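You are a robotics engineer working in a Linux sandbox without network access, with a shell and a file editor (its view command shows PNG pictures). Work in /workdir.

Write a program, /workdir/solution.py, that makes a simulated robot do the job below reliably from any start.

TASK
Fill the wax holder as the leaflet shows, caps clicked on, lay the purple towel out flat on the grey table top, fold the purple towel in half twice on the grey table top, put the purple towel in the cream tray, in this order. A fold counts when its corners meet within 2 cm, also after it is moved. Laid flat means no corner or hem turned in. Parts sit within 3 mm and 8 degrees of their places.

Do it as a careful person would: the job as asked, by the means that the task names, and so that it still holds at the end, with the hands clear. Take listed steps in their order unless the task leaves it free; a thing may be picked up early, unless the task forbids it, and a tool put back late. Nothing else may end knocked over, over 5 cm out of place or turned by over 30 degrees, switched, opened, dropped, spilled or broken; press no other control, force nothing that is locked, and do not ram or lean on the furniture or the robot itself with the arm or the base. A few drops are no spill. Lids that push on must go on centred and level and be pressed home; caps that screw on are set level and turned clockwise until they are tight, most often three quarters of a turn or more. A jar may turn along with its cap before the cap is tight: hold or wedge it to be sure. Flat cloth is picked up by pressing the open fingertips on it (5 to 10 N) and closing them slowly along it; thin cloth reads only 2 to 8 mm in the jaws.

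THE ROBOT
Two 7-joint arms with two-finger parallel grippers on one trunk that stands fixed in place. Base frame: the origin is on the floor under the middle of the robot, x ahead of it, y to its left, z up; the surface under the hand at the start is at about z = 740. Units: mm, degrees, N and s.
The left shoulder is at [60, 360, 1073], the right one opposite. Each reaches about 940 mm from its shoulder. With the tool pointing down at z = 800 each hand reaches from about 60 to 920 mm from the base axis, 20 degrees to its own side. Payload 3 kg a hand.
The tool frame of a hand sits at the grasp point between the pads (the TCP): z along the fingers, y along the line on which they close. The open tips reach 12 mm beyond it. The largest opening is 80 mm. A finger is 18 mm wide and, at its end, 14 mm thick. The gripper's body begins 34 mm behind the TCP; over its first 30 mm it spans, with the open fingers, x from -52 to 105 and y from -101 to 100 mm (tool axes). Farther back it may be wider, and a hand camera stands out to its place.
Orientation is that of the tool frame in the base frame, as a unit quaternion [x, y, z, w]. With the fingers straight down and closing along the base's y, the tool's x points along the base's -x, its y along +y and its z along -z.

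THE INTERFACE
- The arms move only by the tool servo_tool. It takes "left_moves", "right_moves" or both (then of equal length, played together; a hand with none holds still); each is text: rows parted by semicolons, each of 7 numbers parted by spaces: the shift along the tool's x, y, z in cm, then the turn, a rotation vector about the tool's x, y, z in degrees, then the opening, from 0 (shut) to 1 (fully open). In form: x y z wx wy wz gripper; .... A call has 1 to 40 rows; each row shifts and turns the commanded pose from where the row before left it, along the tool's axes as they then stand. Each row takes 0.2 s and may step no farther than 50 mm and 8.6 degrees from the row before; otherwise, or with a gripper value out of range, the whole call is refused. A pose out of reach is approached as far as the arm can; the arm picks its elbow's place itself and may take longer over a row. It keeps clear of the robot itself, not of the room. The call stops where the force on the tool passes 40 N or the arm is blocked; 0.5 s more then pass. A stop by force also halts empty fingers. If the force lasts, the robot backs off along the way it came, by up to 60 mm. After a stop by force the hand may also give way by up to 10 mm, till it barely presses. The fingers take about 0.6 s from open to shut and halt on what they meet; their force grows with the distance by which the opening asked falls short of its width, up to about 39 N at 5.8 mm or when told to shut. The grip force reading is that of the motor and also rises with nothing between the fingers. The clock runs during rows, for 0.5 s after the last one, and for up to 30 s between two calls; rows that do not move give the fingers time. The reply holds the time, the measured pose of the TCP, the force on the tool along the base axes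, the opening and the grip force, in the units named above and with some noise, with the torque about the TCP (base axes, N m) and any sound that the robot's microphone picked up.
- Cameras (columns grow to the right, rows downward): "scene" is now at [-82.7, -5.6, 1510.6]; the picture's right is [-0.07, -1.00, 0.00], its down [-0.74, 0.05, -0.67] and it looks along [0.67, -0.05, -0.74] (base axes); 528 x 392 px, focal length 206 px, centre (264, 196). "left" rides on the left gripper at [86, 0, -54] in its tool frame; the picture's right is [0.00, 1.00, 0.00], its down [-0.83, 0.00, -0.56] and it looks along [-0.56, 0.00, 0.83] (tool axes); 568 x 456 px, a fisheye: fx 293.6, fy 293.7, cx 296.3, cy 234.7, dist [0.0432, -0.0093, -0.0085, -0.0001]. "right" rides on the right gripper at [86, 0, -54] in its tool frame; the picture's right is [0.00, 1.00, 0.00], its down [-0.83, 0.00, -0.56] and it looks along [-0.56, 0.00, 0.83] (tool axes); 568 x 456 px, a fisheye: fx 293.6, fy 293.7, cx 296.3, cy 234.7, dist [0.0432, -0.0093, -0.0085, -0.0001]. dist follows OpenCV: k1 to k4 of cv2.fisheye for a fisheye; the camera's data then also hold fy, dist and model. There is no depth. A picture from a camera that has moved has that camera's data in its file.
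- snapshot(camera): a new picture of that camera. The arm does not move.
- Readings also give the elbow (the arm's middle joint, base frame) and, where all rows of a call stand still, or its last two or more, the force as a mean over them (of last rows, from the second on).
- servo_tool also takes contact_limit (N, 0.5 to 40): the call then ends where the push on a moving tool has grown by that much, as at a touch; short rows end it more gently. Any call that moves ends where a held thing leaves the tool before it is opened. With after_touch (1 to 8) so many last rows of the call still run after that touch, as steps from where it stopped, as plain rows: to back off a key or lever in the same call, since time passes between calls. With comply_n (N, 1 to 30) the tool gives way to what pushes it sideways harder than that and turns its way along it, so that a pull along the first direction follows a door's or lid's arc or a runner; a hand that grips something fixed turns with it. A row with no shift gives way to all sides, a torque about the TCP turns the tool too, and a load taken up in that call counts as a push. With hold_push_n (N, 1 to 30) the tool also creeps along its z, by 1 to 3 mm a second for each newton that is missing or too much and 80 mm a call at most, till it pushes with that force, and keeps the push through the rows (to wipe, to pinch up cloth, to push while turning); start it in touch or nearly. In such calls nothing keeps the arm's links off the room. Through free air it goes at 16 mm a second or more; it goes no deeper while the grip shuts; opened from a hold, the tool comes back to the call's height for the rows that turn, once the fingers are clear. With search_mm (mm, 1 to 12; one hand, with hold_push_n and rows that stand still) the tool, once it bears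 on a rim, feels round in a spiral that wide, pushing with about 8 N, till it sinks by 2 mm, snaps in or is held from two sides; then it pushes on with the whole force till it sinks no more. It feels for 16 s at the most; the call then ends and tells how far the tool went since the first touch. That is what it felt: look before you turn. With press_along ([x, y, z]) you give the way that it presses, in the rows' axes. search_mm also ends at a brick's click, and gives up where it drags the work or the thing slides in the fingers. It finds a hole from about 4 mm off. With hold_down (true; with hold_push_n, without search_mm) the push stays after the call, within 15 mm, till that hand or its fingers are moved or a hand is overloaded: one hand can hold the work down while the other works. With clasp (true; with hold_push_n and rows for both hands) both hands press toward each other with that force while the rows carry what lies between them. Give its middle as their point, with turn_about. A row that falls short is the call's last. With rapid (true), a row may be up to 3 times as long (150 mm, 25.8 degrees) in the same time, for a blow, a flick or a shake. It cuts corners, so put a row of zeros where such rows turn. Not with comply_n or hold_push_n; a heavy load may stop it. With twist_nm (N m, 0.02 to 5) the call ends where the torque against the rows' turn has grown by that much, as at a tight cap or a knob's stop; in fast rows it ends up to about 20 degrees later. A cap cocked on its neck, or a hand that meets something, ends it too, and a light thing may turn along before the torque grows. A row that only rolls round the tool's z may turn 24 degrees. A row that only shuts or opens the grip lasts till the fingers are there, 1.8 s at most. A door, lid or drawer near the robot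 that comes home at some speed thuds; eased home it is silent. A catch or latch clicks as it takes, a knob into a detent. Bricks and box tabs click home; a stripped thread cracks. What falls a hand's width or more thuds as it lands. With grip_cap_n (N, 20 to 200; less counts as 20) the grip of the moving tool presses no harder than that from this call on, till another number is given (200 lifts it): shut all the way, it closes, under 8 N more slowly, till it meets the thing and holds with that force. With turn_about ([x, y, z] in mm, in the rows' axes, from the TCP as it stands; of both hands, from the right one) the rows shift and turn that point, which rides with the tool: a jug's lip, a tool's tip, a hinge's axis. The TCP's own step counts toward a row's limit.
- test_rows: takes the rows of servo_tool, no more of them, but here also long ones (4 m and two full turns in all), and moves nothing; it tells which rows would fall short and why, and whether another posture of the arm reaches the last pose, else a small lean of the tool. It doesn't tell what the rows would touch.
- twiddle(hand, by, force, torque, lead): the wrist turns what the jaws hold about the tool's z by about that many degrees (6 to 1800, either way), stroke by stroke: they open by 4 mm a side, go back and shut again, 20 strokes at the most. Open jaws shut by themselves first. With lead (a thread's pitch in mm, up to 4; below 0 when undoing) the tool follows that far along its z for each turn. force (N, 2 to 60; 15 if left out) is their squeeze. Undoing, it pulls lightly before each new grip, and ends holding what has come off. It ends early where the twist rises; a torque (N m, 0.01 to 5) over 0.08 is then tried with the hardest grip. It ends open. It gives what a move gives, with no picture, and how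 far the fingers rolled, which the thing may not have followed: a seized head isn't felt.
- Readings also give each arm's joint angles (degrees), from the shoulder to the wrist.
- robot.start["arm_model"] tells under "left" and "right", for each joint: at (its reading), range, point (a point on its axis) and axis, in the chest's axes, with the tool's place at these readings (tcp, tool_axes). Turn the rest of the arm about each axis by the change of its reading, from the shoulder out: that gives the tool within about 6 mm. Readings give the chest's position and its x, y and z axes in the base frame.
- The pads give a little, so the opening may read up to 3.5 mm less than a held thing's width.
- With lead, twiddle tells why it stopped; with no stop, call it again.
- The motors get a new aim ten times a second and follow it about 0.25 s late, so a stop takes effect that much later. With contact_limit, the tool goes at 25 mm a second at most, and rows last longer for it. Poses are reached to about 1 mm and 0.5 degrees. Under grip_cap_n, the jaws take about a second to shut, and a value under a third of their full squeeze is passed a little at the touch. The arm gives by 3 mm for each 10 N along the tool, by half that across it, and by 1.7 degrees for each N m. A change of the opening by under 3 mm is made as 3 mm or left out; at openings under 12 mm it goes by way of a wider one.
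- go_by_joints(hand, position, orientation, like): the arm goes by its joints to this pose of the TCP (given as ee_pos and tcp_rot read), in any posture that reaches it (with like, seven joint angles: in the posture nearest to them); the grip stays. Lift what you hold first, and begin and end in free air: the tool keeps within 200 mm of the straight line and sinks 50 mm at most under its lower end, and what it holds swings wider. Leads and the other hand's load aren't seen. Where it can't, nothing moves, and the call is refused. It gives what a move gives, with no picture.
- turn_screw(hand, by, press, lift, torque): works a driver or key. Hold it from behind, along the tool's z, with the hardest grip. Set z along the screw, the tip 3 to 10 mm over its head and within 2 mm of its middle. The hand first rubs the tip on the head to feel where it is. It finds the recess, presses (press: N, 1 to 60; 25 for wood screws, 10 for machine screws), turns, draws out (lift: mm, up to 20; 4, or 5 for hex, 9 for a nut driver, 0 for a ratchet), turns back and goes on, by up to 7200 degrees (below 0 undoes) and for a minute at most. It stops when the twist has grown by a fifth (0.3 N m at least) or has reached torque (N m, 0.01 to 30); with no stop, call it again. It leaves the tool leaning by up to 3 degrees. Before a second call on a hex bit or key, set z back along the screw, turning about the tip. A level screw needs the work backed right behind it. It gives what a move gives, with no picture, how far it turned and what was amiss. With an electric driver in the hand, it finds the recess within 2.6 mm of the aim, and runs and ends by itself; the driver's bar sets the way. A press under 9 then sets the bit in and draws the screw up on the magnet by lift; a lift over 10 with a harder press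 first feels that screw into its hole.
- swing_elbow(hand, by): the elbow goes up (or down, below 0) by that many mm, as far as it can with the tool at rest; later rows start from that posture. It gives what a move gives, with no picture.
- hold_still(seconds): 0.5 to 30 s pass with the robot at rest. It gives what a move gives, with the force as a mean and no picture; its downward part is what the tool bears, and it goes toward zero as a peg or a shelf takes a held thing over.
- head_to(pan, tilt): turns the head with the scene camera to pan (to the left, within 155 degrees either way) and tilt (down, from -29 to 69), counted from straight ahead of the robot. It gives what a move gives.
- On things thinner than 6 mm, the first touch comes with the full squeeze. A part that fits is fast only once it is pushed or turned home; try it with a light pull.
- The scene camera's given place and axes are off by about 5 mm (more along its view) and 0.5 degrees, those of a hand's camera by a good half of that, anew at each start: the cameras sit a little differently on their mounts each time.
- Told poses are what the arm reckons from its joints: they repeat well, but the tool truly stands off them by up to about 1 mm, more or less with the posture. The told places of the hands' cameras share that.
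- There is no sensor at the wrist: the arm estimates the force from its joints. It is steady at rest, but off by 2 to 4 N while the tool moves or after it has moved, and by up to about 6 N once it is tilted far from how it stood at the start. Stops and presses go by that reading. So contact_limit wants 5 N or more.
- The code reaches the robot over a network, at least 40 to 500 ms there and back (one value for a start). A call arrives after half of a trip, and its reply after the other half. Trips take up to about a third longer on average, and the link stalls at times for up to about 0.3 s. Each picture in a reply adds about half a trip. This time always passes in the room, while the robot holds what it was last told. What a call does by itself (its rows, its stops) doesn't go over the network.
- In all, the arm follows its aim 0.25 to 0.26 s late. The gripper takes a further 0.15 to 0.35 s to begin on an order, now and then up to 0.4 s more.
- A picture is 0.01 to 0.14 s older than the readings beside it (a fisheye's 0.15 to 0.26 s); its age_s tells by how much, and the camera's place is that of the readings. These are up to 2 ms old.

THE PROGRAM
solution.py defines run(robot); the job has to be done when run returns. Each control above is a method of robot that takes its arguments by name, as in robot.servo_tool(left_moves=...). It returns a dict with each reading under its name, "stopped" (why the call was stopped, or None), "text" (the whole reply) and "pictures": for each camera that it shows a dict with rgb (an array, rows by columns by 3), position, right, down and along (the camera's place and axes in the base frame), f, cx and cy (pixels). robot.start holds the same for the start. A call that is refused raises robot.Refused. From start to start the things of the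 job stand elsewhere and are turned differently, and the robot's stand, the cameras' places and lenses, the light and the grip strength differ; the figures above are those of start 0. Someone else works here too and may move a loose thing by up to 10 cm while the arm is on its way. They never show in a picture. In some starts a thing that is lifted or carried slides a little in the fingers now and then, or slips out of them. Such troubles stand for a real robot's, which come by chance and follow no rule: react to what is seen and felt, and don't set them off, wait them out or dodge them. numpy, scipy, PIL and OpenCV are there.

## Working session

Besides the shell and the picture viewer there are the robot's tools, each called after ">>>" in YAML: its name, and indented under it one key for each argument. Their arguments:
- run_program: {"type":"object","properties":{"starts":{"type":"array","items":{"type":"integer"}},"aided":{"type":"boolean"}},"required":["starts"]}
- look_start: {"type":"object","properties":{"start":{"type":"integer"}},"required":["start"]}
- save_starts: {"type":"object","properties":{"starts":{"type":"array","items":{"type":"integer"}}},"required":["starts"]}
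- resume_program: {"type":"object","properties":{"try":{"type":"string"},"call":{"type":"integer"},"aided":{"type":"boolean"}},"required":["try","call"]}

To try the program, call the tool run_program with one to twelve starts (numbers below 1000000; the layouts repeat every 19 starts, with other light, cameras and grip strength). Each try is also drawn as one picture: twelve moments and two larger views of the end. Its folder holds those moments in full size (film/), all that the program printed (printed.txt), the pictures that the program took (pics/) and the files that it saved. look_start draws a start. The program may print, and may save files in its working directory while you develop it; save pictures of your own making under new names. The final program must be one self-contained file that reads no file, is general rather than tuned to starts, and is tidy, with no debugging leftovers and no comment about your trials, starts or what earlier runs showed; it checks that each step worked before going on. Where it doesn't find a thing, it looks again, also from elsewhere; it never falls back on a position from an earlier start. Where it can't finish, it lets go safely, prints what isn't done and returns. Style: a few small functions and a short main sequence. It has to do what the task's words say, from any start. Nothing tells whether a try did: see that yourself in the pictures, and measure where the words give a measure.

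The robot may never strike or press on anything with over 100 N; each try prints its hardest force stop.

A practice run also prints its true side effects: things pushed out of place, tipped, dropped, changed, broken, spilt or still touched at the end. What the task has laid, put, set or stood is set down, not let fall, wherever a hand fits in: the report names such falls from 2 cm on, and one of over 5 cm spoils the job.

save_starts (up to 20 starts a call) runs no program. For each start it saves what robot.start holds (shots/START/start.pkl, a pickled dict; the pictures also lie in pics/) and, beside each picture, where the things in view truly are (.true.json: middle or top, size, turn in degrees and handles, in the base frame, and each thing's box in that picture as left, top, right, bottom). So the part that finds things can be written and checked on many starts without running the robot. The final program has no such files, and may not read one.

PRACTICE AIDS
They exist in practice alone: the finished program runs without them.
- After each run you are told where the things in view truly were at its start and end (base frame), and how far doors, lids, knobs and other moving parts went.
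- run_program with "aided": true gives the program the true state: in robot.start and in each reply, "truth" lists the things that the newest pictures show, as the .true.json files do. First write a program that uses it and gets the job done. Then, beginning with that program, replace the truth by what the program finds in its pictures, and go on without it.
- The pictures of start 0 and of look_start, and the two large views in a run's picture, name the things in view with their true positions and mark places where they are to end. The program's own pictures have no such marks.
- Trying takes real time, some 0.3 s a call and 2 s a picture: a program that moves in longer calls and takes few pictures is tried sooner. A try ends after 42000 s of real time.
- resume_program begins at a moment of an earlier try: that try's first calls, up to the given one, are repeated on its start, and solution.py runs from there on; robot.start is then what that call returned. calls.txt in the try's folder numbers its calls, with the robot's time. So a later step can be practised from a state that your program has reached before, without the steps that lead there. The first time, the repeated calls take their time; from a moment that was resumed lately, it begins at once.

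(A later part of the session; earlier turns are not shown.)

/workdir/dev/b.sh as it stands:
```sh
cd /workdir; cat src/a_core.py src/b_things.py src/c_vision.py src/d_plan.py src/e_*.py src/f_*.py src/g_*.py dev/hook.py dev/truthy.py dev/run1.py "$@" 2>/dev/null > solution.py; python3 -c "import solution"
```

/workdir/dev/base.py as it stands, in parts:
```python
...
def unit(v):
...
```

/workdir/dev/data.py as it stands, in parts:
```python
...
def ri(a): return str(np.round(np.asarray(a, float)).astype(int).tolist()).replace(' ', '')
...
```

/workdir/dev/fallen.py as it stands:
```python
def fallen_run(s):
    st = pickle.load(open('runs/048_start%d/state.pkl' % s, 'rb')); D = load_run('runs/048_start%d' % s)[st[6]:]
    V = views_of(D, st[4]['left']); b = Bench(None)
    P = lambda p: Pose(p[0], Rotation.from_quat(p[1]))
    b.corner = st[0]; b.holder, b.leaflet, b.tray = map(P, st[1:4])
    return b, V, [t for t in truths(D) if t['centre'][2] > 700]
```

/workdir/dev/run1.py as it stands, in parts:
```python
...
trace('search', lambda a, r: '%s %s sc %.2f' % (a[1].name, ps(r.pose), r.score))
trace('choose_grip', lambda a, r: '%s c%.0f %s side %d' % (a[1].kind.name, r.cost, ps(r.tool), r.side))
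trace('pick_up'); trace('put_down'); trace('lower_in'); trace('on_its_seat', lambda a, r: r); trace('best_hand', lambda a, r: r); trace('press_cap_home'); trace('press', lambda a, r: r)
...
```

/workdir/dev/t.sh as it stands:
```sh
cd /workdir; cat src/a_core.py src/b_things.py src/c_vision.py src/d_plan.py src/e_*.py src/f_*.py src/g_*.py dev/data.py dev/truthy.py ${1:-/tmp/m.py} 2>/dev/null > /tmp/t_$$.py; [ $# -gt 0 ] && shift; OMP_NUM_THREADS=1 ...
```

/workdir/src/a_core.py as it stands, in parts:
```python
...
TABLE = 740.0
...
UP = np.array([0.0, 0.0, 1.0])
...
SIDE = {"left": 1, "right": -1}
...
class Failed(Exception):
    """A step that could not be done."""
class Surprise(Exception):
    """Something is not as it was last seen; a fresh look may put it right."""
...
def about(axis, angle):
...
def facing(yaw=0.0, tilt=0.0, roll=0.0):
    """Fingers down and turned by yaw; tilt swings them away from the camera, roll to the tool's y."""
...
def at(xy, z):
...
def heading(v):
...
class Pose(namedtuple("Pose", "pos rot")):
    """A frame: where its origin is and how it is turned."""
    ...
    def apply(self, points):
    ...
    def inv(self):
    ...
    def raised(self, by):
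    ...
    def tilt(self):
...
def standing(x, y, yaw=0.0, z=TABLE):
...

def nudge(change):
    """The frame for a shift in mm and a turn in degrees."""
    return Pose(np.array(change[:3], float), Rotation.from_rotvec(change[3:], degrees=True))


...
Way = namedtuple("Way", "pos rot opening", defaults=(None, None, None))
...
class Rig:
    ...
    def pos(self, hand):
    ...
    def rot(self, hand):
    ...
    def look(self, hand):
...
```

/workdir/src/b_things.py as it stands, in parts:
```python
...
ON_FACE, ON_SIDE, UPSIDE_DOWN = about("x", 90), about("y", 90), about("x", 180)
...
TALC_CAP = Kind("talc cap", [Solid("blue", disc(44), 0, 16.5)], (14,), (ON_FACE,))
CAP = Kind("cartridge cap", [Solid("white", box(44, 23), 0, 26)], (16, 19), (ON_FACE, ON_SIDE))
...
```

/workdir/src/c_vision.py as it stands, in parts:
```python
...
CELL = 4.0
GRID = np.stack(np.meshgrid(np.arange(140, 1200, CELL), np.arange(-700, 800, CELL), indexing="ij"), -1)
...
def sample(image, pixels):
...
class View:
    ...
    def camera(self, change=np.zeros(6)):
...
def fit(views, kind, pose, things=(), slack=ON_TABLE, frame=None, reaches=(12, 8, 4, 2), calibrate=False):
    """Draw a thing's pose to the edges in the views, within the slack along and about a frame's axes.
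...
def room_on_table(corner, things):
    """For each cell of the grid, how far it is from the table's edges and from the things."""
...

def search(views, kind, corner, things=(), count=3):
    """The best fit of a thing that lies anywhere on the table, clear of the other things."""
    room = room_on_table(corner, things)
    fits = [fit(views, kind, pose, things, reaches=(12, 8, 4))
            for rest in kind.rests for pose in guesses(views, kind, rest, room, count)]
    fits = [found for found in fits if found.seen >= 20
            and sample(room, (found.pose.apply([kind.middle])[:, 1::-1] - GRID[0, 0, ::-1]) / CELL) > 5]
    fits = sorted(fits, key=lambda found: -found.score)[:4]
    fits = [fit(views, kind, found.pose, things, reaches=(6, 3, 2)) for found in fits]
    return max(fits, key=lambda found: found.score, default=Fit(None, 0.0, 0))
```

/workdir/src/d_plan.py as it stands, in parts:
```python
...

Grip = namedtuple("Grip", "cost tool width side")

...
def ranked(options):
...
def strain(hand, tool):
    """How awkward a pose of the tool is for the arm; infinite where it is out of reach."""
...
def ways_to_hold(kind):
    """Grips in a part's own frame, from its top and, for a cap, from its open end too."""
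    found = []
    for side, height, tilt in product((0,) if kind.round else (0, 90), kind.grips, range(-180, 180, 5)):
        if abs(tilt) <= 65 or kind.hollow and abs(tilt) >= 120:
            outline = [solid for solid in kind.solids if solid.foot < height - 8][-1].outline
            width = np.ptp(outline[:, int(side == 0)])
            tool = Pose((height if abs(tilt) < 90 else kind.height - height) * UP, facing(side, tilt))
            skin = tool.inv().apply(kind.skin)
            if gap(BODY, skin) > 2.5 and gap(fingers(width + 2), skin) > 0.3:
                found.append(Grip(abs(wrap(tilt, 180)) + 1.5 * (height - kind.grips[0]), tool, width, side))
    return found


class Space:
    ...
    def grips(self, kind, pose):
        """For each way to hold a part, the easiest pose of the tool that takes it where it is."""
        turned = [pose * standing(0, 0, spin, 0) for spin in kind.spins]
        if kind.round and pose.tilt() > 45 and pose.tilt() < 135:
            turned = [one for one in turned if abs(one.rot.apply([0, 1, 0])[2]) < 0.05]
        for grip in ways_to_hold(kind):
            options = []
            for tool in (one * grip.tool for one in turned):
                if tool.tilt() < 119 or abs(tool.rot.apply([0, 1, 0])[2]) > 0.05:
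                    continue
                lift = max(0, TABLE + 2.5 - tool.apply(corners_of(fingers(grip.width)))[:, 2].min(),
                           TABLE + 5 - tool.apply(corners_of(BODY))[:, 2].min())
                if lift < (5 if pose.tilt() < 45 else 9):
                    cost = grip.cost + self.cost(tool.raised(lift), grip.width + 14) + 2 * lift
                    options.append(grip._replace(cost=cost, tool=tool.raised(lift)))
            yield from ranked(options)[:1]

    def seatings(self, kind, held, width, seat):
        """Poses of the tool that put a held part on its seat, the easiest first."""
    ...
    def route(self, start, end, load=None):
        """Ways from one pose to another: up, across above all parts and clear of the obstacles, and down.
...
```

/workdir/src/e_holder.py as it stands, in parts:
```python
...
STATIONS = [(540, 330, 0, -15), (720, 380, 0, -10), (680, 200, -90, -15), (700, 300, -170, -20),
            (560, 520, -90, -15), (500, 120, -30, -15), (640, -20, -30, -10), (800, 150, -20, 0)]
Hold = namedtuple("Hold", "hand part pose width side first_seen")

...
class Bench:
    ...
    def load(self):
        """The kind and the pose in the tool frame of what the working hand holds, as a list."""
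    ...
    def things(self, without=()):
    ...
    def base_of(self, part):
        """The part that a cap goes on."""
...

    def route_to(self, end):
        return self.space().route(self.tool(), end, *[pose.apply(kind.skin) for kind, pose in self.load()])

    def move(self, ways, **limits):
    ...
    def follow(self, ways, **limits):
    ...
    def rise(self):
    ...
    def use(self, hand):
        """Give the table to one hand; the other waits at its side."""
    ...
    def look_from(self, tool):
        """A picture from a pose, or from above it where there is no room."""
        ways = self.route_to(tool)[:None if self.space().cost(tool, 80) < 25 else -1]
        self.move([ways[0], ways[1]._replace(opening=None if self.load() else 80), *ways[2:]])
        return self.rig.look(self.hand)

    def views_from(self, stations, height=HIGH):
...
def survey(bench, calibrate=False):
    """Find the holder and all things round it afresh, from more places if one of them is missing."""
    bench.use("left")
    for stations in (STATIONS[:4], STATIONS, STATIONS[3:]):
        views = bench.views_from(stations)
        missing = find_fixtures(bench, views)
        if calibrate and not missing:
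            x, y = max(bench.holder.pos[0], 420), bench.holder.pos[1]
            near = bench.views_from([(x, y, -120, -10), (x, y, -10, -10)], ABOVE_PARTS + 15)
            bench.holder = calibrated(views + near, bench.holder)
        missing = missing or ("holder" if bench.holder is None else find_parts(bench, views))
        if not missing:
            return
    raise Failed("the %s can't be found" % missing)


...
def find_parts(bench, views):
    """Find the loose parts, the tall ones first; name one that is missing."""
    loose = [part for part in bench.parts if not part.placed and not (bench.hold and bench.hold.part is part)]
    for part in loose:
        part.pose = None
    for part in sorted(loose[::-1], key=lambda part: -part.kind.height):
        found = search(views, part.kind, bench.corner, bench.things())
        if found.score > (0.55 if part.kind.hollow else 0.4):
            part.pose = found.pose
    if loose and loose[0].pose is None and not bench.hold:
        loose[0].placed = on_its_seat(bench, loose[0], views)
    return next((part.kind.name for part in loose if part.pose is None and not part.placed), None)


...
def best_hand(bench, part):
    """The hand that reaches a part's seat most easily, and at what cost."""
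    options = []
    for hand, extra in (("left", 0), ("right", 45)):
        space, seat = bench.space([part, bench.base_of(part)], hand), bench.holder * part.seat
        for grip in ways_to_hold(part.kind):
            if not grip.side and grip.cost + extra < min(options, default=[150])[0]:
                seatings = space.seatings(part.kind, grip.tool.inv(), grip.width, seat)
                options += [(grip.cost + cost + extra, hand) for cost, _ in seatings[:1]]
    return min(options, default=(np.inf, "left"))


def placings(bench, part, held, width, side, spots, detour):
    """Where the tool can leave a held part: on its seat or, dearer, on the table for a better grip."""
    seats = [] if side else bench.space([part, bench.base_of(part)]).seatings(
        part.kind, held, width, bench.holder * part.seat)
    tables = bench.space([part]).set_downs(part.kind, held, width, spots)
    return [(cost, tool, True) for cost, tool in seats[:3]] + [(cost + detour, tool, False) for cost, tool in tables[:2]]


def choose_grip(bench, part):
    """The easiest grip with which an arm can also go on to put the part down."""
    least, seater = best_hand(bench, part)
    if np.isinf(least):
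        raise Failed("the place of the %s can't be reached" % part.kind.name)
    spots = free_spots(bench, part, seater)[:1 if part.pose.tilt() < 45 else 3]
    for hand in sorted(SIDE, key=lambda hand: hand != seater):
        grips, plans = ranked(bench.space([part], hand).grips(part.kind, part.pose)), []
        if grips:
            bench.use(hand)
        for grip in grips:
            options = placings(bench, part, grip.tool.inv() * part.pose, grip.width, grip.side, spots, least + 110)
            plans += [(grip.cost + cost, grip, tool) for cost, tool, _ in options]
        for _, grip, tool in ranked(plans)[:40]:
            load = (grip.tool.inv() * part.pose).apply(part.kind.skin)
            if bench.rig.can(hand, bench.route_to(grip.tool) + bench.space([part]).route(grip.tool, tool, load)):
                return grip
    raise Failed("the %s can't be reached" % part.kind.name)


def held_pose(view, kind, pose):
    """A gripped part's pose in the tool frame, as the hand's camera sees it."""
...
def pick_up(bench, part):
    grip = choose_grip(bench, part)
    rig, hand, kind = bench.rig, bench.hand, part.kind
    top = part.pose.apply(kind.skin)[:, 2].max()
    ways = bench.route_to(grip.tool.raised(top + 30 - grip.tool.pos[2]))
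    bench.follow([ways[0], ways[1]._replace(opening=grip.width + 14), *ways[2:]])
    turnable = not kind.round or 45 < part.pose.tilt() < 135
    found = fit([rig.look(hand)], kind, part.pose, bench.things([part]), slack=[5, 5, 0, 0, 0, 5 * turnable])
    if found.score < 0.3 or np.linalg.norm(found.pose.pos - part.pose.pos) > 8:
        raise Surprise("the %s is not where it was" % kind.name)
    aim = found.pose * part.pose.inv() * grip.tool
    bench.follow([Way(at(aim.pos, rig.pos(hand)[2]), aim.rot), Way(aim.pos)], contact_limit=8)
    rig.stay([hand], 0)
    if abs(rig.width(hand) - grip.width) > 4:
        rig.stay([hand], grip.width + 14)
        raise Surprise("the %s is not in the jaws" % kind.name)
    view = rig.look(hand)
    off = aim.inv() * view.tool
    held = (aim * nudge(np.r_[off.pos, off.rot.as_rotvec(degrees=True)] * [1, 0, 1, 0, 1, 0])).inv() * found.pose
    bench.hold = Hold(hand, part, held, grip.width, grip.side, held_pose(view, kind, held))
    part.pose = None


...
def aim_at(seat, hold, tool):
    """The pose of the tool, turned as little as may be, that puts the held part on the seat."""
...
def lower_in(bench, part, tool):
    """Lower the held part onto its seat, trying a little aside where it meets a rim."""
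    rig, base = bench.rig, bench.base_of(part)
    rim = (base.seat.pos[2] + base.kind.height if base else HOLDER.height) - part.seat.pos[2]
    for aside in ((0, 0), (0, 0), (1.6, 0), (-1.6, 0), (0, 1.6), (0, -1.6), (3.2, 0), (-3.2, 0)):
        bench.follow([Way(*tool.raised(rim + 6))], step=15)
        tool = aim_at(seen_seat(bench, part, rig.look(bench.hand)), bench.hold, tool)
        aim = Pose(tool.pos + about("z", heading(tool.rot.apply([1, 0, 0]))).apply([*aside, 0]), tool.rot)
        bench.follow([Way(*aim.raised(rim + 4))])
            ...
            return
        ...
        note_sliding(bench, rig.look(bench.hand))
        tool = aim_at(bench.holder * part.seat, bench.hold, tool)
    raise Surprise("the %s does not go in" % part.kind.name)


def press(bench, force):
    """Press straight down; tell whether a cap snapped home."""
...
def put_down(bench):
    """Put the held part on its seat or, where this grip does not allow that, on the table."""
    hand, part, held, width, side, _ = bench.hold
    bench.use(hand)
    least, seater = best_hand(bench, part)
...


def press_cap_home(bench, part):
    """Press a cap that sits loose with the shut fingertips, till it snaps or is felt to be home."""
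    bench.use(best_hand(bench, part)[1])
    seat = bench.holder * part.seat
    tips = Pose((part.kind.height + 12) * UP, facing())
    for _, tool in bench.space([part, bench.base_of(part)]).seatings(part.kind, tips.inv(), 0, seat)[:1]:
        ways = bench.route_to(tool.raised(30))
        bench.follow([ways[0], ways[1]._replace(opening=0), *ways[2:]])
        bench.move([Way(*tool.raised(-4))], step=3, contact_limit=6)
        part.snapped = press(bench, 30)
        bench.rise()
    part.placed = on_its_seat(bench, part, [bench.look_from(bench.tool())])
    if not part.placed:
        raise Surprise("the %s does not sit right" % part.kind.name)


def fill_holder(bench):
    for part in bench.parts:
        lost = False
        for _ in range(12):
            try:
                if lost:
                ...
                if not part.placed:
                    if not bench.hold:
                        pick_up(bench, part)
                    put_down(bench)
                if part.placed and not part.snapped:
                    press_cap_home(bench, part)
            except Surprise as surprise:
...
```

View /workdir/dev/a.png

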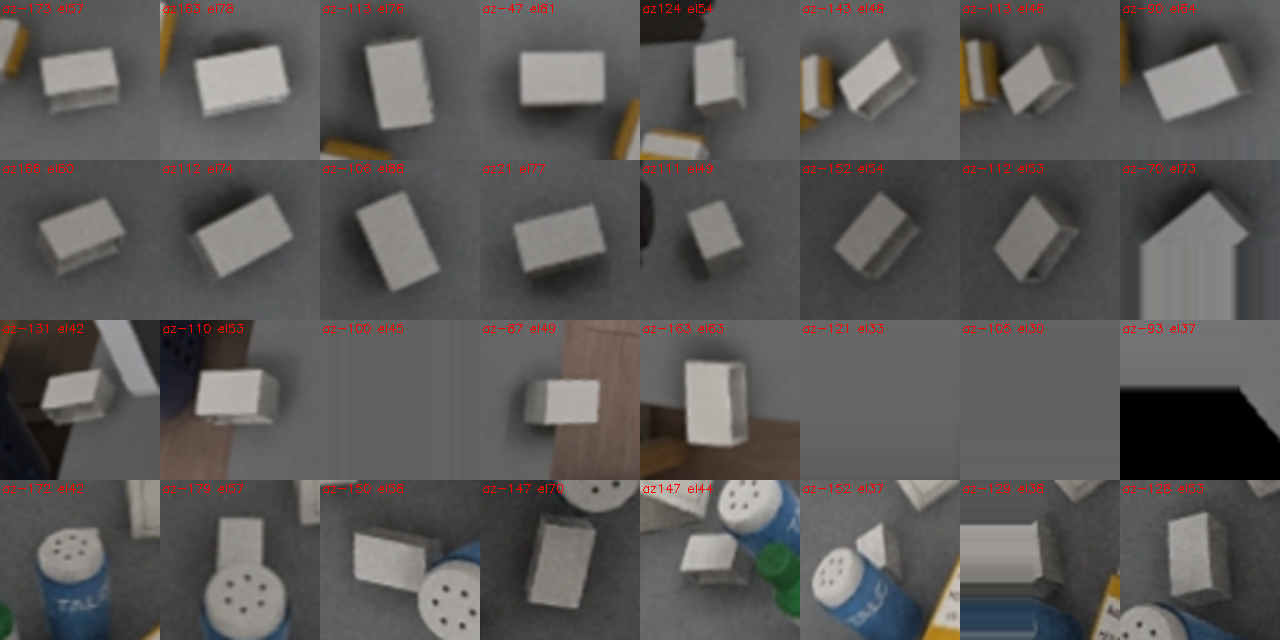

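```bash
cd /workdir; cat > /tmp/m.py <<'E'
exec(open('dev/fallen.py').read())
for s,name,kind in ((152,'cartridge cap',CAP),(157,'cartridge cap',CAP),(163,'cartridge cap',CAP),(152,'talc cap',TALC_CAP)):
    b, V, T = fallen_run(s)
    t=[t for t in T if t['name']==name and t['tilt']==90][0]
    c=np.array(t['centre'],float)
    f=max((fit(V,kind,standing(*c[:2],y,0)*kind.rests[1]) for y in range(0,180,30)),key=lambda f:f.score)
    print(s,f.score)
    for pose in (f.pose, f.pose*Pose(2*kind.middle,UPSIDE_DOWN)):
        m=-pose.rot.apply(UP); out=[]
        for v in V:
            d=unit(v.camera().pos-pose.pos)
            if d@m>0.2:
                r=fit([v],kind.rim,pose,slack=[1,1,0,0,0,1],reaches=(3,2))
                out.append('%.2f:%.2f'%(d@m,r.score))
        print('  ',ri(heading(m)),out)
E
sh dev/t.sh
```

```text
152 0.9373870596871975
   -170 ['0.52:0.10', '0.21:0.07', '0.58:0.26', '0.36:0.23']
   10 []
157 0.9755075616743676
   -156 ['0.37:0.13', '0.56:0.33', '0.42:0.29']
   24 []
163 0.7924998754821799
   -91 ['0.24:0.06', '0.36:0.10', '0.60:0.04', '0.44:0.01']
   89 ['0.35:0.09']
152 0.9316670970062183
   -122 ['0.57:0.04', '0.34:0.02', '0.46:0.00', '0.29:0.01', '0.75:0.00', '0.75:0.00', '0.53:0.00']
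   58 []
```

```bash
cd /workdir; grep -l "slipped out" runs/*/log.txt | head -30; for f in $(grep -l "the part slipped out" runs/*/log.txt); do echo "## $f"; grep -B6 -A1 "the part slipped out" $f | cut -c1-260; done | head -80; grep -c "fill_holder ok\|put_down" runs/*/log.txt | grep -v ":0" | wc -l; grep -h SLID runs/*/printed.txt | head -20
```

```text
runs/034_start116/log.txt
runs/036_start139/log.txt
runs/036_start145/log.txt
runs/038_start147/log.txt
runs/041_start147/log.txt
runs/042_start147/log.txt
runs/049_start171/log.txt
runs/049_start176/log.txt
runs/049_start189/log.txt
runs/057_start192/log.txt
## runs/034_start116/log.txt
   # look d081
   # fit talc shaker -> [555.9,286.6,741.0] y18 t1 d[0.1,-0.4,1.0] sc 0.71 n96
   # pick_up 16.0s 
341 test_rows {} tNone ['every row is in reach']
342 servo_tool {} | l n9 [555.9,287.1,908.9] F[-0.3,-0.1,-0.6] w0.0/15.4 j[6,7,2,137,0,36,-48] t720.2 ['stopped in row 4 (left hand): the held thing left the tool; the commanded pose is now the measured one']
343 hold_still {'seconds': 3} t724.1 []
   # put_down RAISED Surprise('the part slipped out')
## runs/036_start139/log.txt
   # fit cartridge cap -> [698.3,282.1,740.0] y-64 t0 d[0.0,0.8,0.0] sc 0.95 n48
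   # pick_up 11.9s 
   # best_hand 0.0s (np.float64(5.835476718270665), 'left')
167 test_rows {} tNone ['every row is in reach']
168 servo_tool {} | l n25 [631.0,463.0,925.4] F[2.6,-0.7,-1.0] w0.2/0.0 j[-9,16,-1,120,0,43,4] t289.8 ['heard: thud', 'stopped in row 14 (left hand): the held thing left the tool; the commanded pose is now the measured one']
169 hold_still {'seconds': 3} t293.4 []
   # put_down RAISED Surprise('the part slipped out')
170 servo_tool {} | l n10 [539.8,330.7,1060.5] F[1.7,0.6,0.9] w79.6/0.0 j[-2,-2,5,120,1,77,3] t296.8 []
## runs/036_start145/log.txt
   # fit cartridge cap -> [808.3,296.3,740.4] y-14 t0 d[-0.3,-0.1,0.4] sc 0.71 n48
   # pick_up 11.9s 
   # best_hand 0.0s (np.float64(6.1116710145167), 'left')
175 test_rows {} tNone ['every row is in reach']
176 servo_tool {} | l n22 [772.4,300.2,929.6] F[0.1,0.9,-1.6] w0.0/22.1 j[-5,40,10,82,4,61,-103] t364.3 ['heard: thud', 'stopped in row 8 (left hand): the held thing left the tool; the commanded pose is now the measured one']
177 hold_still {'seconds': 3} t368.3 []
   # put_down RAISED Surprise('the part slipped out')
178 servo_tool {} | l n24 [539.4,330.4,1059.8] F[1.2,0.5,-1.0] w80.0/0.1 j[-4,-2,7,120,1,76,3] t374.1 []
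## runs/049_start171/log.txt
   # fit talc shaker -> [666.7,191.6,740.2] y-7 t0 d[-0.1,-0.1,0.2] sc 0.67 n76
   # pick_up 12.3s 
   # best_hand 0.4s (np.float64(29.269603928824964), 'left')
94 test_rows {} tNone ['every row is in reach']
95 servo_tool {} | l n25 [667.9,191.6,886.5] F[0.3,-0.1,-2.3] w0.0/21.7 j[-2,28,15,110,20,43,-100] t168.2 ['stopped in row 4 (left hand): the held thing left the tool; the commanded pose is now the measured one']
96 hold_still {'seconds': 3} t171.9 []
   # put_down RAISED Surprise('the part slipped out')
97 servo_tool {} | l n23 [539.4,329.9,1060.3] F[1.0,0.1,-1.3] w79.6/0.1 j[-4,-2,7,120,1,76,3] t177.3 []
## runs/049_start176/log.txt
   # fit talc cap -> [808.9,328.0,740.1] y-1 t0 d[0.1,0.2,0.1] sc 0.94 n72
   # pick_up 12.2s 
   # best_hand 0.2s (np.float64(16.77371262944706), 'left')
140 test_rows {} tNone ['every row is in reach']
141 servo_tool {} | l n26 [793.3,327.4,927.1] F[2.4,-0.8,1.9] w1.6/0.1 j[-3,40,7,83,-1,54,-44] t274.2 ['heard: thud', 'stopped in row 7 (left hand): the held thing left the tool; the commanded pose is now the measured one']
142 hold_still {'seconds': 3} t278.1 []
   # put_down RAISED Surprise('the part slipped out')
143 servo_tool {} | l n17 [539.6,330.4,1059.7] F[0.0,0.2,2.1] w80.0/0.1 j[-4,-2,7,120,1,77,3] t282.3 []
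## runs/057_start192/log.txt
   # search 0.6s cartridge cap [446.4,420.0,740.0] y-33 t0 sc 0.97
   # search 0.3s talc cap [616.4,130.1,740.0] y5 t0 sc 0.84
   # best_hand 0.3s (np.float64(58.40127373935199), 'right')
241 test_rows {} tNone ['every row is in reach']
242 servo_tool {} | l n24 [456.0,349.1,1060.0] F[-0.5,-2.5,-1.6] w0.0/31.6 j[-141,18,124,138,34,81,-129] t424.0 ['heard: thud', 'stopped in row 20 (left hand): the held thing left the tool; the commanded pose is now the measured one']
243 hold_still {'seconds': 3} t427.6 []
   # put_down RAISED Surprise('the part slipped out')
244 servo_tool {} | l n23 [479.9,520.2,1059.8] F[0.9,-0.5,-0.3] w0.0/31.9 j[-143,28,126,137,-25,63,-1] t432.9 []
23
oil bottle SLID [-0.3,-0.0,2.0] tilt 0
pink cartridge SLID [-2.1,0.2,0.7] tilt 0
talc shaker SLID [1.3,2.0,0.1] tilt 0
oil bottle SLID [2.3,0.6,0.2] tilt 1
talc cap SLID [-1.7,1.0,-0.7] tilt 0
cartridge cap SLID [-2.3,-0.1,-0.4] tilt 0
oil bottle SLID [0.4,-0.4,4.4] tilt 0
SLID talc shaker [-0.1,-0.2,0.7] [-0.0,1.7,0.0]
SLID pink cartridge [0.1,-0.2,4.6] [0.1,0.6,0.0]
SLID talc shaker [1.2,-0.2,-1.7] [0.2,0.2,0.1]
SLID cartridge cap [-8.2,0.7,1.9] [0.0,-0.4,0.0]
SLID oil bottle [-0.0,0.0,3.1] [0.0,0.0,0.0]
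SLID talc cap [0.5,0.0,3.0] [0.0,0.0,0.0]
SLID oil bottle [-0.0,0.0,4.2] [-0.0,0.0,0.0]
SLID oil bottle [0.0,0.0,2.6] [0.0,0.0,0.0]
```

```bash
cd /workdir; for f in $(grep -l "press_cap_home" runs/*/log.txt); do echo "## $f"; grep -B22 "# press_cap_home" $f | grep -E "hold_push|contact_limit|press|on_its" | sed -E "s/'press_along': [^]]*]//; s/j\[[^]]*\]//" | cut -c1-200; done | head -70; echo; grep -h -B1 "'hold_push_n': 26" runs/05[5-7]*/log.txt runs/049*/log.txt | sed -E "s/'press_along': [^]]*]//; s/j\[[^]]*\]//" | cut -c1-150 | head -40
```

```text
## runs/036_start133/log.txt
   # on_its_seat 0.1s True
185 servo_tool {'contact_limit': 6} | l n12 [511.7,354.7,880.5] F[-0.2,0.3,-1.1] w0.0/19.9  t330.0 []
186 servo_tool {'hold_push_n': 30, } | l n8 [514.5,354.9,877.9] F[-5.0,1.1,31.0] w0.0/19.9  t332.3 []
   # press 1.8s False
   # on_its_seat 0.0s True
   # press_cap_home 11.3s 
193 servo_tool {'contact_limit': 6} | l n12 [512.7,354.9,879.9] F[0.7,0.1,0.3] w0.0/17.7  t344.7 []
194 servo_tool {'hold_push_n': 30, } | l n8 [516.3,355.1,877.7] F[-1.9,-0.7,29.8] w0.0/18.2  t347.0 []
   # press 2.1s False
   # on_its_seat 0.0s True
   # press_cap_home 9.5s 
201 servo_tool {'contact_limit': 6} | l n12 [513.0,354.7,880.2] F[-0.6,-1.6,-0.7] w0.0/19.4  t359.0 []
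202 servo_tool {'hold_push_n': 30, } | l n8 [516.0,355.0,877.7] F[-2.4,-0.3,30.2] w0.0/19.4  t361.3 []
   # press 1.7s False
   # on_its_seat 0.0s True
   # press_cap_home 8.6s 
209 servo_tool {'contact_limit': 6} | l n12 [513.2,354.1,880.5] F[0.1,-1.0,0.4] w0.0/19.7  t373.1 []
210 servo_tool {'hold_push_n': 30, } | l n8 [516.3,354.0,877.7] F[-1.8,1.0,27.7] w0.0/19.3  t375.4 []
   # press 1.8s False
   # on_its_seat 0.0s True
   # press_cap_home 8.3s 
217 servo_tool {'contact_limit': 6} | l n12 [513.5,355.5,880.1] F[-1.0,0.3,1.1] w0.0/19.5  t387.6 []
218 servo_tool {'hold_push_n': 30, } | l n8 [516.4,354.9,877.7] F[-2.9,0.9,30.5] w0.0/19.6  t389.9 []
   # press 2.0s False
   # on_its_seat 0.0s True
   # press_cap_home 9.6s 
225 servo_tool {'contact_limit': 6} | l n12 [512.7,354.9,880.5] F[0.1,-0.7,0.3] w0.0/19.4  t402.3 []
226 servo_tool {'hold_push_n': 30, } | l n8 [516.1,354.9,877.7] F[-1.9,0.4,29.2] w0.0/19.4  t404.6 []
   # press 1.7s False
   # on_its_seat 0.0s True
   # press_cap_home 8.7s 
233 servo_tool {'contact_limit': 6} | l n12 [512.7,355.9,879.4] F[-0.4,0.0,0.9] w0.0/19.3  t417.0 []
234 servo_tool {'hold_push_n': 30, } | l n8 [515.5,356.0,877.8] F[-2.3,0.2,28.8] w0.0/19.6  t419.3 []
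   # press 1.9s False
   # on_its_seat 0.0s True
   # press_cap_home 9.3s 
241 servo_tool {'contact_limit': 6} | l n12 [513.2,353.8,879.9] F[-0.4,-0.3,-0.1] w0.0/19.4  t431.3 []
242 servo_tool {'hold_push_n': 30, } | l n8 [516.5,353.9,877.7] F[-3.9,-0.8,30.6] w0.0/19.7  t433.6 []
   # press 1.8s False
   # on_its_seat 0.0s True
   # press_cap_home 8.8s 
249 servo_tool {'contact_limit': 6} | l n12 [512.6,355.0,880.2] F[-0.6,-2.1,0.2] w0.0/19.6  t445.4 []
250 servo_tool {'hold_push_n': 30, } | l n8 [515.7,355.1,877.8] F[-3.6,-1.0,31.1] w0.0/19.7  t447.7 []
   # press 1.8s False
   # on_its_seat 0.0s True
   # press_cap_home 8.7s 
257 servo_tool {'contact_limit': 6} | l n12 [513.3,354.4,880.4] F[-0.2,-0.5,0.0] w0.0/19.8  t459.5 []
258 servo_tool {'hold_push_n': 30, } | l n8 [516.0,354.2,877.5] F[-2.8,-1.3,28.9] w0.0/19.8  t461.8 []
   # press 1.8s False
   # on_its_seat 0.0s True
   # press_cap_home 9.1s 
265 servo_tool {'contact_limit': 6} | l n12 [513.2,354.7,880.1] F[0.1,-0.7,-0.8] w0.0/20.0  t473.8 []
266 servo_tool {'hold_push_n': 30, } | l n8 [516.4,354.5,877.6] F[-1.9,0.3,30.1] w0.0/19.9  t476.1 []
   # press 2.0s False
   # on_its_seat 0.0s True
   # press_cap_home 9.5s 
273 servo_tool {'contact_limit': 6} | l n12 [512.9,354.5,880.2] F[0.2,-1.0,-0.5] w0.0/19.6  t488.3 []
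274 servo_tool {'hold_push_n': 30, } | l n8 [516.1,354.8,877.8] F[-1.5,-0.2,30.6] w0.0/19.9  t490.6 []
   # press 1.8s False
   # on_its_seat 0.0s True
   # press_cap_home 9.0s 
## runs/036_start139/log.txt
   # on_its_seat 0.1s True
209 servo_tool {'contact_limit': 6} | l n12 [399.1,424.5,880.0] F[1.0,0.3,0.9] w0.0/16.7  t382.8 []
210 servo_tool {'hold_push_n': 30, } | l n8 [401.6,424.4,877.9] F[-0.9,1.0,27.6] w0.0/16.4  t385.1 []
   # press 1.8s False
   # on_its_seat 0.0s True
   # press_cap_home 15.9s 
217 servo_tool {'contact_limit': 6} | l n12 [399.2,424.2,880.7] F[1.9,-0.2,0.6] w0.0/20.1  t396.3 []

   # lower_in 8.0s 
149 servo_tool {'hold_push_n': 26, } | l n8 [485.1,246.4,829.4] F[-4.4,0.3,25.1] w43.5/26.9  t248.3 ['heard: snap']
--
   # lower_in 6.7s 
172 servo_tool {'hold_push_n': 26, } | l n8 [506.2,337.4,861.9] F[-5.5,0.9,26.7] w22.9/27.4  t281.0 ['heard: snap']
--
   # lower_in 7.4s 
195 servo_tool {'hold_push_n': 26, } | l n8 [537.6,270.7,861.9] F[-5.4,2.4,25.8] w22.9/27.5  t309.7 ['heard: snap']
--
   # lower_in 8.1s 
172 servo_tool {'hold_push_n': 26, } | l n8 [455.9,282.3,831.6] F[-2.0,2.3,25.5] w43.2/30.2  t308.6 ['heard: snap']
--
   # lower_in 7.4s 
195 servo_tool {'hold_push_n': 26, } | l n8 [514.5,355.2,861.3] F[-1.5,-0.9,25.5] w22.9/29.3  t346.3 ['heard: snap']
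--
   # lower_in 8.3s 
248 servo_tool {'hold_push_n': 26, } | l n8 [515.0,282.9,861.5] F[-0.8,-0.7,24.7] w22.9/30.1  t442.3 ['heard: snap']
--
   # lower_in 9.0s 
172 servo_tool {'hold_push_n': 26, } | l n8 [484.7,247.1,832.0] F[-4.5,0.6,28.0] w43.0/32.1  t343.3 ['heard: snap']
--
   # lower_in 8.6s 
195 servo_tool {'hold_push_n': 26, } | l n8 [506.3,337.0,861.8] F[-4.9,0.5,26.5] w23.0/33.4  t384.1 ['heard: snap']
--
   # lower_in 8.9s 
218 servo_tool {'hold_push_n': 26, } | l n8 [538.3,272.7,862.1] F[-6.7,2.6,25.7] w23.0/32.7  t420.3 ['heard: snap']
--
   # lower_in 8.5s 
147 servo_tool {'hold_push_n': 26, } | l n8 [599.0,489.7,829.4] F[-6.2,-0.6,25.4] w43.1/25.4  t256.3 ['heard: snap']
--
   # lower_in 8.0s 
172 servo_tool {'hold_push_n': 26, } | l n8 [682.6,449.9,861.6] F[-3.8,-1.7,25.7] w23.0/26.1  t299.3 ['heard: snap']
--
   # lower_in 7.4s 
224 servo_tool {'hold_push_n': 26, } | l n8 [612.3,433.0,861.7] F[-3.6,-1.8,26.3] w23.0/26.4  t389.3 ['heard: snap']
--
   # lower_in 8.3s 
195 servo_tool {'hold_push_n': 26, } | l n8 [484.3,136.4,830.5] F[-3.7,0.7,25.9] w43.4/31.7  t374.9 ['heard: snap']
--
   # lower_in 7.0s 
```

```bash
cd /workdir; python3 - <<'E'
import glob,re
out=[]
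for f in sorted(glob.glob('runs/04[5-9]*/log.txt')+glob.glob('runs/05[0-7]*/log.txt')):
    L=[l for l in open(f) if not l.startswith('   #')]
    for a,b in zip(L,L[1:]):
        if "'hold_push_n': 26" in b:
            g=lambda l:(float(re.search(r'n\d+ \[[^,]*,[^,]*,([^\]]*)\]',l).group(1)), float(re.search(r'F\[[^,]*,[^,]*,([^\]]*)\]',l).group(1)), 'snap' in l)
            A,B=g(a),g(b); out.append('%.0f d%.1f F%.0f %d%d'%(B[0],A[0]-B[0],A[1],A[2],B[2]))
print(' | '.join(out))
E
sed -n '/^16[0-9] /,/^185 /p' runs/036_start133/log.txt | grep "#" | cut -c1-150 | tail -25
```

```text
832 d1.5 F-1 01 | 861 d1.1 F6 01 | 862 d1.5 F-0 01 | 832 d2.2 F3 01 | 862 d1.1 F3 01 | 862 d1.5 F2 01 | 829 d2.7 F7 01 | 862 d1.6 F6 01 | 862 d1.4 F-1 01 | 830 d1.8 F1 01 | 862 d12.5 F1 01 | 865 d1.1 F6 01 | 828 d3.9 F6 01 | 862 d12.9 F0 01 | 862 d1.6 F0 01 | 829 d2.7 F7 01 | 862 d13.0 F1 01 | 862 d1.6 F4 01
   # look d038
   # fit cartridge cap -> [600.2,141.1,740.2] y-19 t0 d[0.0,-0.4,0.2] sc 0.87 n48
   # pick_up 10.3s 
   # best_hand 0.0s (np.float64(5.605602043110544), 'left')
   # look d039
   # slide_of 0.1s [-0.0,-0.0,0.0]
   # look d040
   # look d041
   # look d042
   # look d043
   # search 0.3s leaflet [934.5,92.0,740.0] y8 t0 sc 0.71
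   # search 2.7s holder [481.1,318.5,740.0] y-89 t0 sc 0.65
   # search 0.4s cartridge cap [614.3,282.1,740.0] y-4 t0 sc 0.99
   # search 0.2s cartridge cap None sc 0.00
   # on_its_seat 0.1s True
   # put_down 35.3s 
   # best_hand 0.0s (np.float64(5.6015368501026845), 'left')
```

```bash
cd /workdir; cp -r src /tmp/src_bak_0835; python3 - <<'E'
import re
def sub(f, a, b, n=1):
    s = open(f).read(); assert s.count(a) >= 1, (f, a); open(f, 'w').write(s.replace(a, b) if n == 0 else s.replace(a, b, n))
H = 'src/e_holder.py'
sub(H, '''    def route_to(self, end):
        return self.space().route(self.tool(), end, *[pose.apply(kind.skin) for kind, pose in self.load()])
''', '''    def route_to(self, end, opening=None):
        ways = self.space().route(self.tool(), end, *[pose.apply(kind.skin) for kind, pose in self.load()])
        return [ways[0], ways[1]._replace(opening=opening), *ways[2:]]
''')
sub(H, '''        ways = self.route_to(tool)[:None if self.space().cost(tool, 80) < 25 else -1]
        self.move([ways[0], ways[1]._replace(opening=None if self.load() else 80), *ways[2:]])
''', '''        self.move(self.route_to(tool, None if self.load() else 80)[:None if self.space().cost(tool, 80) < 25 else -1])
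''')
sub(H, '''    for stations in (STATIONS[:4], STATIONS, STATIONS[3:]):
        views = bench.views_from(stations)
''', '''    for stations in [STATIONS[:4]] * calibrate + [STATIONS, STATIONS[3:]]:
        views = bench.views_from(stations)
''')
sub(H, '''        found = search(views, part.kind, bench.corner, bench.things())
        if found.score > (0.55 if part.kind.hollow else 0.4):
            part.pose = found.pose
''', '''        for kind, least in [(part.kind, 0.55 if part.kind.hollow else 0.4)] + [(CAP.rim, 0.62)] * (part.kind is CAP):
            found = search(views, kind, bench.corner, bench.things())
            if found.score > least:
                part.pose = found.pose
                break
''')
sub(H, '''    raise Failed("the %s can't be reached" % part.kind.name)


def held_pose''', '''    shove(bench, part)
    raise Surprise("the %s had to be moved" % part.kind.name)


def touch(bench, tool):
    """Lower the shut fingertips on what stands below a pose."""
    bench.follow(bench.route_to(tool.raised(30), 0))
    bench.move([Way(*tool.raised(-4))], step=3, contact_limit=6)


def shoves(bench, part):
    """Ways to slide a part under the fingertips to where there is more room, the best first."""
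    points, options = part.pose.apply(part.kind.skin), []
    top = at(part.pose.apply(part.kind.solids[0].corners.mean(0)), points[:, 2].max() + 12)
    room, axis = room_on_table(bench.corner, bench.things([part])), heading(part.pose.rot.apply(UP))
    for hand, turn, by in product(SIDE, range(0, 360, 180 if part.kind.round else 45), (40, 80, 120, 160)):
        space, shifts = bench.space([part], hand), np.linspace(0, about("z", axis + turn).apply([by, 0, 0]), by // 40 + 1)
        if room_at(room, points + shifts[1:, None]).min() > 0:
            for rot in map(facing, axis + np.arange(0, 360, 22.5)):
                cost = max(space.cost(Pose(top + shift, rot), 0) for shift in shifts)
                options.append((cost - 2 * room_at(room, top + shifts)[-1], hand, Pose(top, rot), shifts[-1]))
    return ranked(options)


def shove(bench, part):
    """Slide a low part that no grip reaches into the open."""
    for _, hand, tool, shift in shoves(bench, part)[:part.kind.hollow or lying(part.pose)]:
        bench.use(hand)
        touch(bench, tool)
        bench.move([Way(bench.tool().pos + shift)], step=8, hold_push_n=5)
        return bench.rise()
    raise Failed("the %s can't be reached" % part.kind.name)


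def find_open_end(bench, part):
    """A fallen cap looks much the same from both ends: its open end is the one that shows a rim from close by."""
    options = []
    for pose in (part.pose, part.pose * Pose(2 * part.kind.middle, UPSIDE_DOWN)):
        mouth, score = -pose.rot.apply(UP), 0.25
        if mouth[2] > -0.5:
            eye = at(pose.pos + 110 * mouth, TABLE + 75)
            tools = [Pose(eye + about("z", yaw).apply([86, 0, 0]), facing(yaw, -20 * mouth[2]))
                     for yaw in heading(-mouth) + np.array([0, -45, 45])]
            hand, tool = min(product(SIDE, tools), key=lambda one: strain(*one) + 20 * (one[0] != bench.hand))
            bench.use(hand)
            score = fit([bench.look_from(tool)], part.kind.rim, pose, bench.things([part]),
                        slack=[1, 1, 0, 0, 0, 1], reaches=(4, 2)).score
        options.append((-score, pose))
    part.pose = ranked(options)[0][1]


def held_pose''')
sub(H, '''    ways = bench.route_to(grip.tool.raised(top + 30 - grip.tool.pos[2]))
    bench.follow([ways[0], ways[1]._replace(opening=grip.width + 14), *ways[2:]])
    turnable = not kind.round or 45 < part.pose.tilt() < 135
    found = fit([rig.look(hand)], kind, part.pose, bench.things([part]), slack=[5, 5, 0, 0, 0, 5 * turnable])
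''', '''    bench.follow(bench.route_to(grip.tool.raised(top + 30 - grip.tool.pos[2]), grip.width + 14))
    found = fit([rig.look(hand)], CAP.rim if kind is CAP and part.pose.tilt() > 135 else kind, part.pose,
                bench.things([part]), slack=[5, 5, 0, 0, 0, 5 * (lying(part.pose) or not kind.round)])
''')
sub(H, '''        tool = aim_at(bench.holder * part.seat, bench.hold, tool)
    raise Surprise(''', '''        tool = aim_at(bench.holder * part.seat, bench.hold, tool)
    bench.hold = bench.hold._replace(unfit=True)
    raise Surprise(''')
s = open(H).read(); i = s.index('def press_cap_home'); j = s.index('def fill_holder')
s = s[:i] + '''def press_cap_home(bench, part):
    """Press a cap that was not heard to snap with the shut fingertips, and feel whether it is home."""
    bench.use(best_hand(bench, part)[1])
    tips, proud = Pose((part.kind.height + 12) * UP, facing()), np.inf
    for _, tool in bench.space([part, bench.base_of(part)]).seatings(part.kind, tips.inv(), 0, bench.holder * part.seat)[:1]:
        touch(bench, tool)
        press(bench, 30)
        proud = bench.tool().pos[2] - tool.pos[2]
        bench.rise()
    part.placed = part.snapped = abs(proud) < 2.5
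    if not part.placed:
        raise Surprise("the %s does not sit right" % part.kind.name)


''' + s[j:]
s = s.replace('''        for _ in range(12):
            try:''', '''        for attempt in range(12):
            try:''').replace('''                    if not bench.hold:
                        pick_up(bench, part)
''', '''                    if not bench.hold:
                        if part.kind.hollow and (attempt or lying(part.pose)):
                            find_open_end(bench, part)
                        pick_up(bench, part)
''')
s = s.replace('"hand part pose width side first_seen"', '"hand part pose width unfit first_seen"')
s = s.replace('def placings(bench, part, held, width, side, spots, detour)', 'def placings(bench, part, held, width, unfit, spots, detour)').replace('seats = [] if side else', 'seats = [] if unfit else')
s = s.replace('grip.side', 'grip.unfit').replace('hand, part, held, width, side, _ = bench.hold', 'hand, part, held, width, unfit, _ = bench.hold').replace('placings(bench, part, held, width, side,', 'placings(bench, part, held, width, unfit,')
open(H, 'w').write(s)
P = 'src/d_plan.py'
sub(P, 'Grip = namedtuple("Grip", "cost tool width side")', '# An unfit grip serves only to bring a part to a better place on the table.\nGrip = namedtuple("Grip", "cost tool width unfit")')
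sub(P, 'tool, width, side))', 'tool, width, side > 0))')
sub(P, 'if kind.round and pose.tilt() > 45 and pose.tilt() < 135:', 'if kind.round and lying(pose):')
sub('src/a_core.py', '''def nudge(change):''', '''def lying(pose):
    return bool(45 < pose.tilt() < 135)


def nudge(change):''')
V = 'src/c_vision.py'
sub(V, '''    fits = [found for found in fits if found.seen >= 20
            and sample(room, (found.pose.apply([kind.middle])[:, 1::-1] - GRID[0, 0, ::-1]) / CELL) > 5]
''', '''    fits = [found for found in fits if found.seen >= 20 and room_at(room, found.pose.apply([kind.middle])) > 5]
''')
sub(V, '''def search(views''', '''def room_at(room, points):
    return sample(room, (points[..., 1::-1] - GRID[0, 0, ::-1]) / CELL)


def search(views''')
sub('dev/run1.py', "r.side))", "r.unfit))")
E
cat dev/p1.py dev/p2.py; grep -n "def space\|def things" -A7 src/e_holder.py | head -5
```

```text
def layout(s):
    T = []
    for f in glob.glob('shots/%d/pics/*.true.json' % s) + glob.glob('shots/%d/*.true.json' % s):
        j = json.load(open(f)); T += j if isinstance(j, list) else j.get('things', j.get('truth', []))
    out = {}
    for t in T:
        if 'centre' in t and 'size' in t: out[t['name'], tuple(np.round(np.array(t['centre']) / 10))] = t
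    return list(out.values())
def bench_of(s):
    T = layout(s); b = Bench(None)
    by = lambda n: [t for t in T if t['name'] == n]
    b.holder = tpose(by('wooden holder')[0])
    lf = by('waxing leaflet'); b.leaflet = tpose(lf[0]) if lf else None
    caps = by('cartridge cap')
    for p in b.parts:
        l = by(NAMES[p.kind]) if p.kind is not CAP else caps
        p.pose = tpose(l.pop(0)) if l else None
    return b
if sys.argv[1:] and sys.argv[1] == 'seat':
  for s in range(19):
    b = bench_of(s); line = 's%d holder %s' % (s, np.round([*b.holder.pos[:2], heading(b.holder.rot.apply([1, 0, 0]))]))
    for part in b.parts:
        kind = part.kind; others = b.obstacles([part, b.base_of(part)]); best = []
        for height, tilt in product(kind.grips, range(-65, 66, 5)):
            outline = [solid for solid in kind.solids if solid.foot < height - 8][-1].outline
            width = np.ptp(outline[:, 1]); held = Pose(height * UP, facing(0, tilt)).inv()
            if gap(BODY, held.apply(kind.skin)) < 2.5: continue
            o = seatings(kind, held, width, b.holder * part.seat, others)
            if o: best.append((o[0][0] + abs(tilt), height, tilt, heading(o[0][1].rot.apply([-1, 0, 0]))))
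        best.sort(); line += ' | ' + ('%.0f h%d t%d y%.0f' % best[0] if best else 'NONE'); part.placed = True
    print(line)
exec(open('dev/p1.py').read().split("if sys.argv")[0])
import os
for s in range(19):
    b = bench_of(s)
    T = {t['name']: t for f in glob.glob('shots/%d/pics/*.true.json' % s) for t in json.load(open(f))['things']}
    top = T['grey table top']['top']; front, ty = top[0] - 365, top[1]
    for p in b.parts: p.placed = True
    H = b.holder.apply(HOLDER.skin)
    P = np.concatenate([(b.holder * p.seat).apply(p.kind.skin) for p in b.parts])
    lf = ''
    if b.leaflet is not None:
        c = b.leaflet.apply([[-96.5, -210, 0], [-96.5, 210, 0]]); lf = 'leaflet foot right (%d,%d) left (%d,%d)' % (c[0, 0] - front, c[0, 1], c[1, 0] - front, c[1, 1])
    print('s%-2d front %d ty %4d tray_left %4d holder ymin %d (room %d) x %d..%d parts ymin %d' % (s, front, ty, ty - 217.5, H[:, 1].min(), H[:, 1].min() - ty + 217.5, H[:, 0].min() - front, H[:, 0].max() - front, P[:, 1].min()), lf)
33:    def things(self, without=()):
34-        found = [(HOLDER, self.holder), (LEAFLET, self.leaflet), (TRAY, self.tray)]
35-        for part in self.parts:
36-            pose = self.holder * part.seat if part.placed else part.pose
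37-            found.append((part.kind, None if part in without else pose))
```

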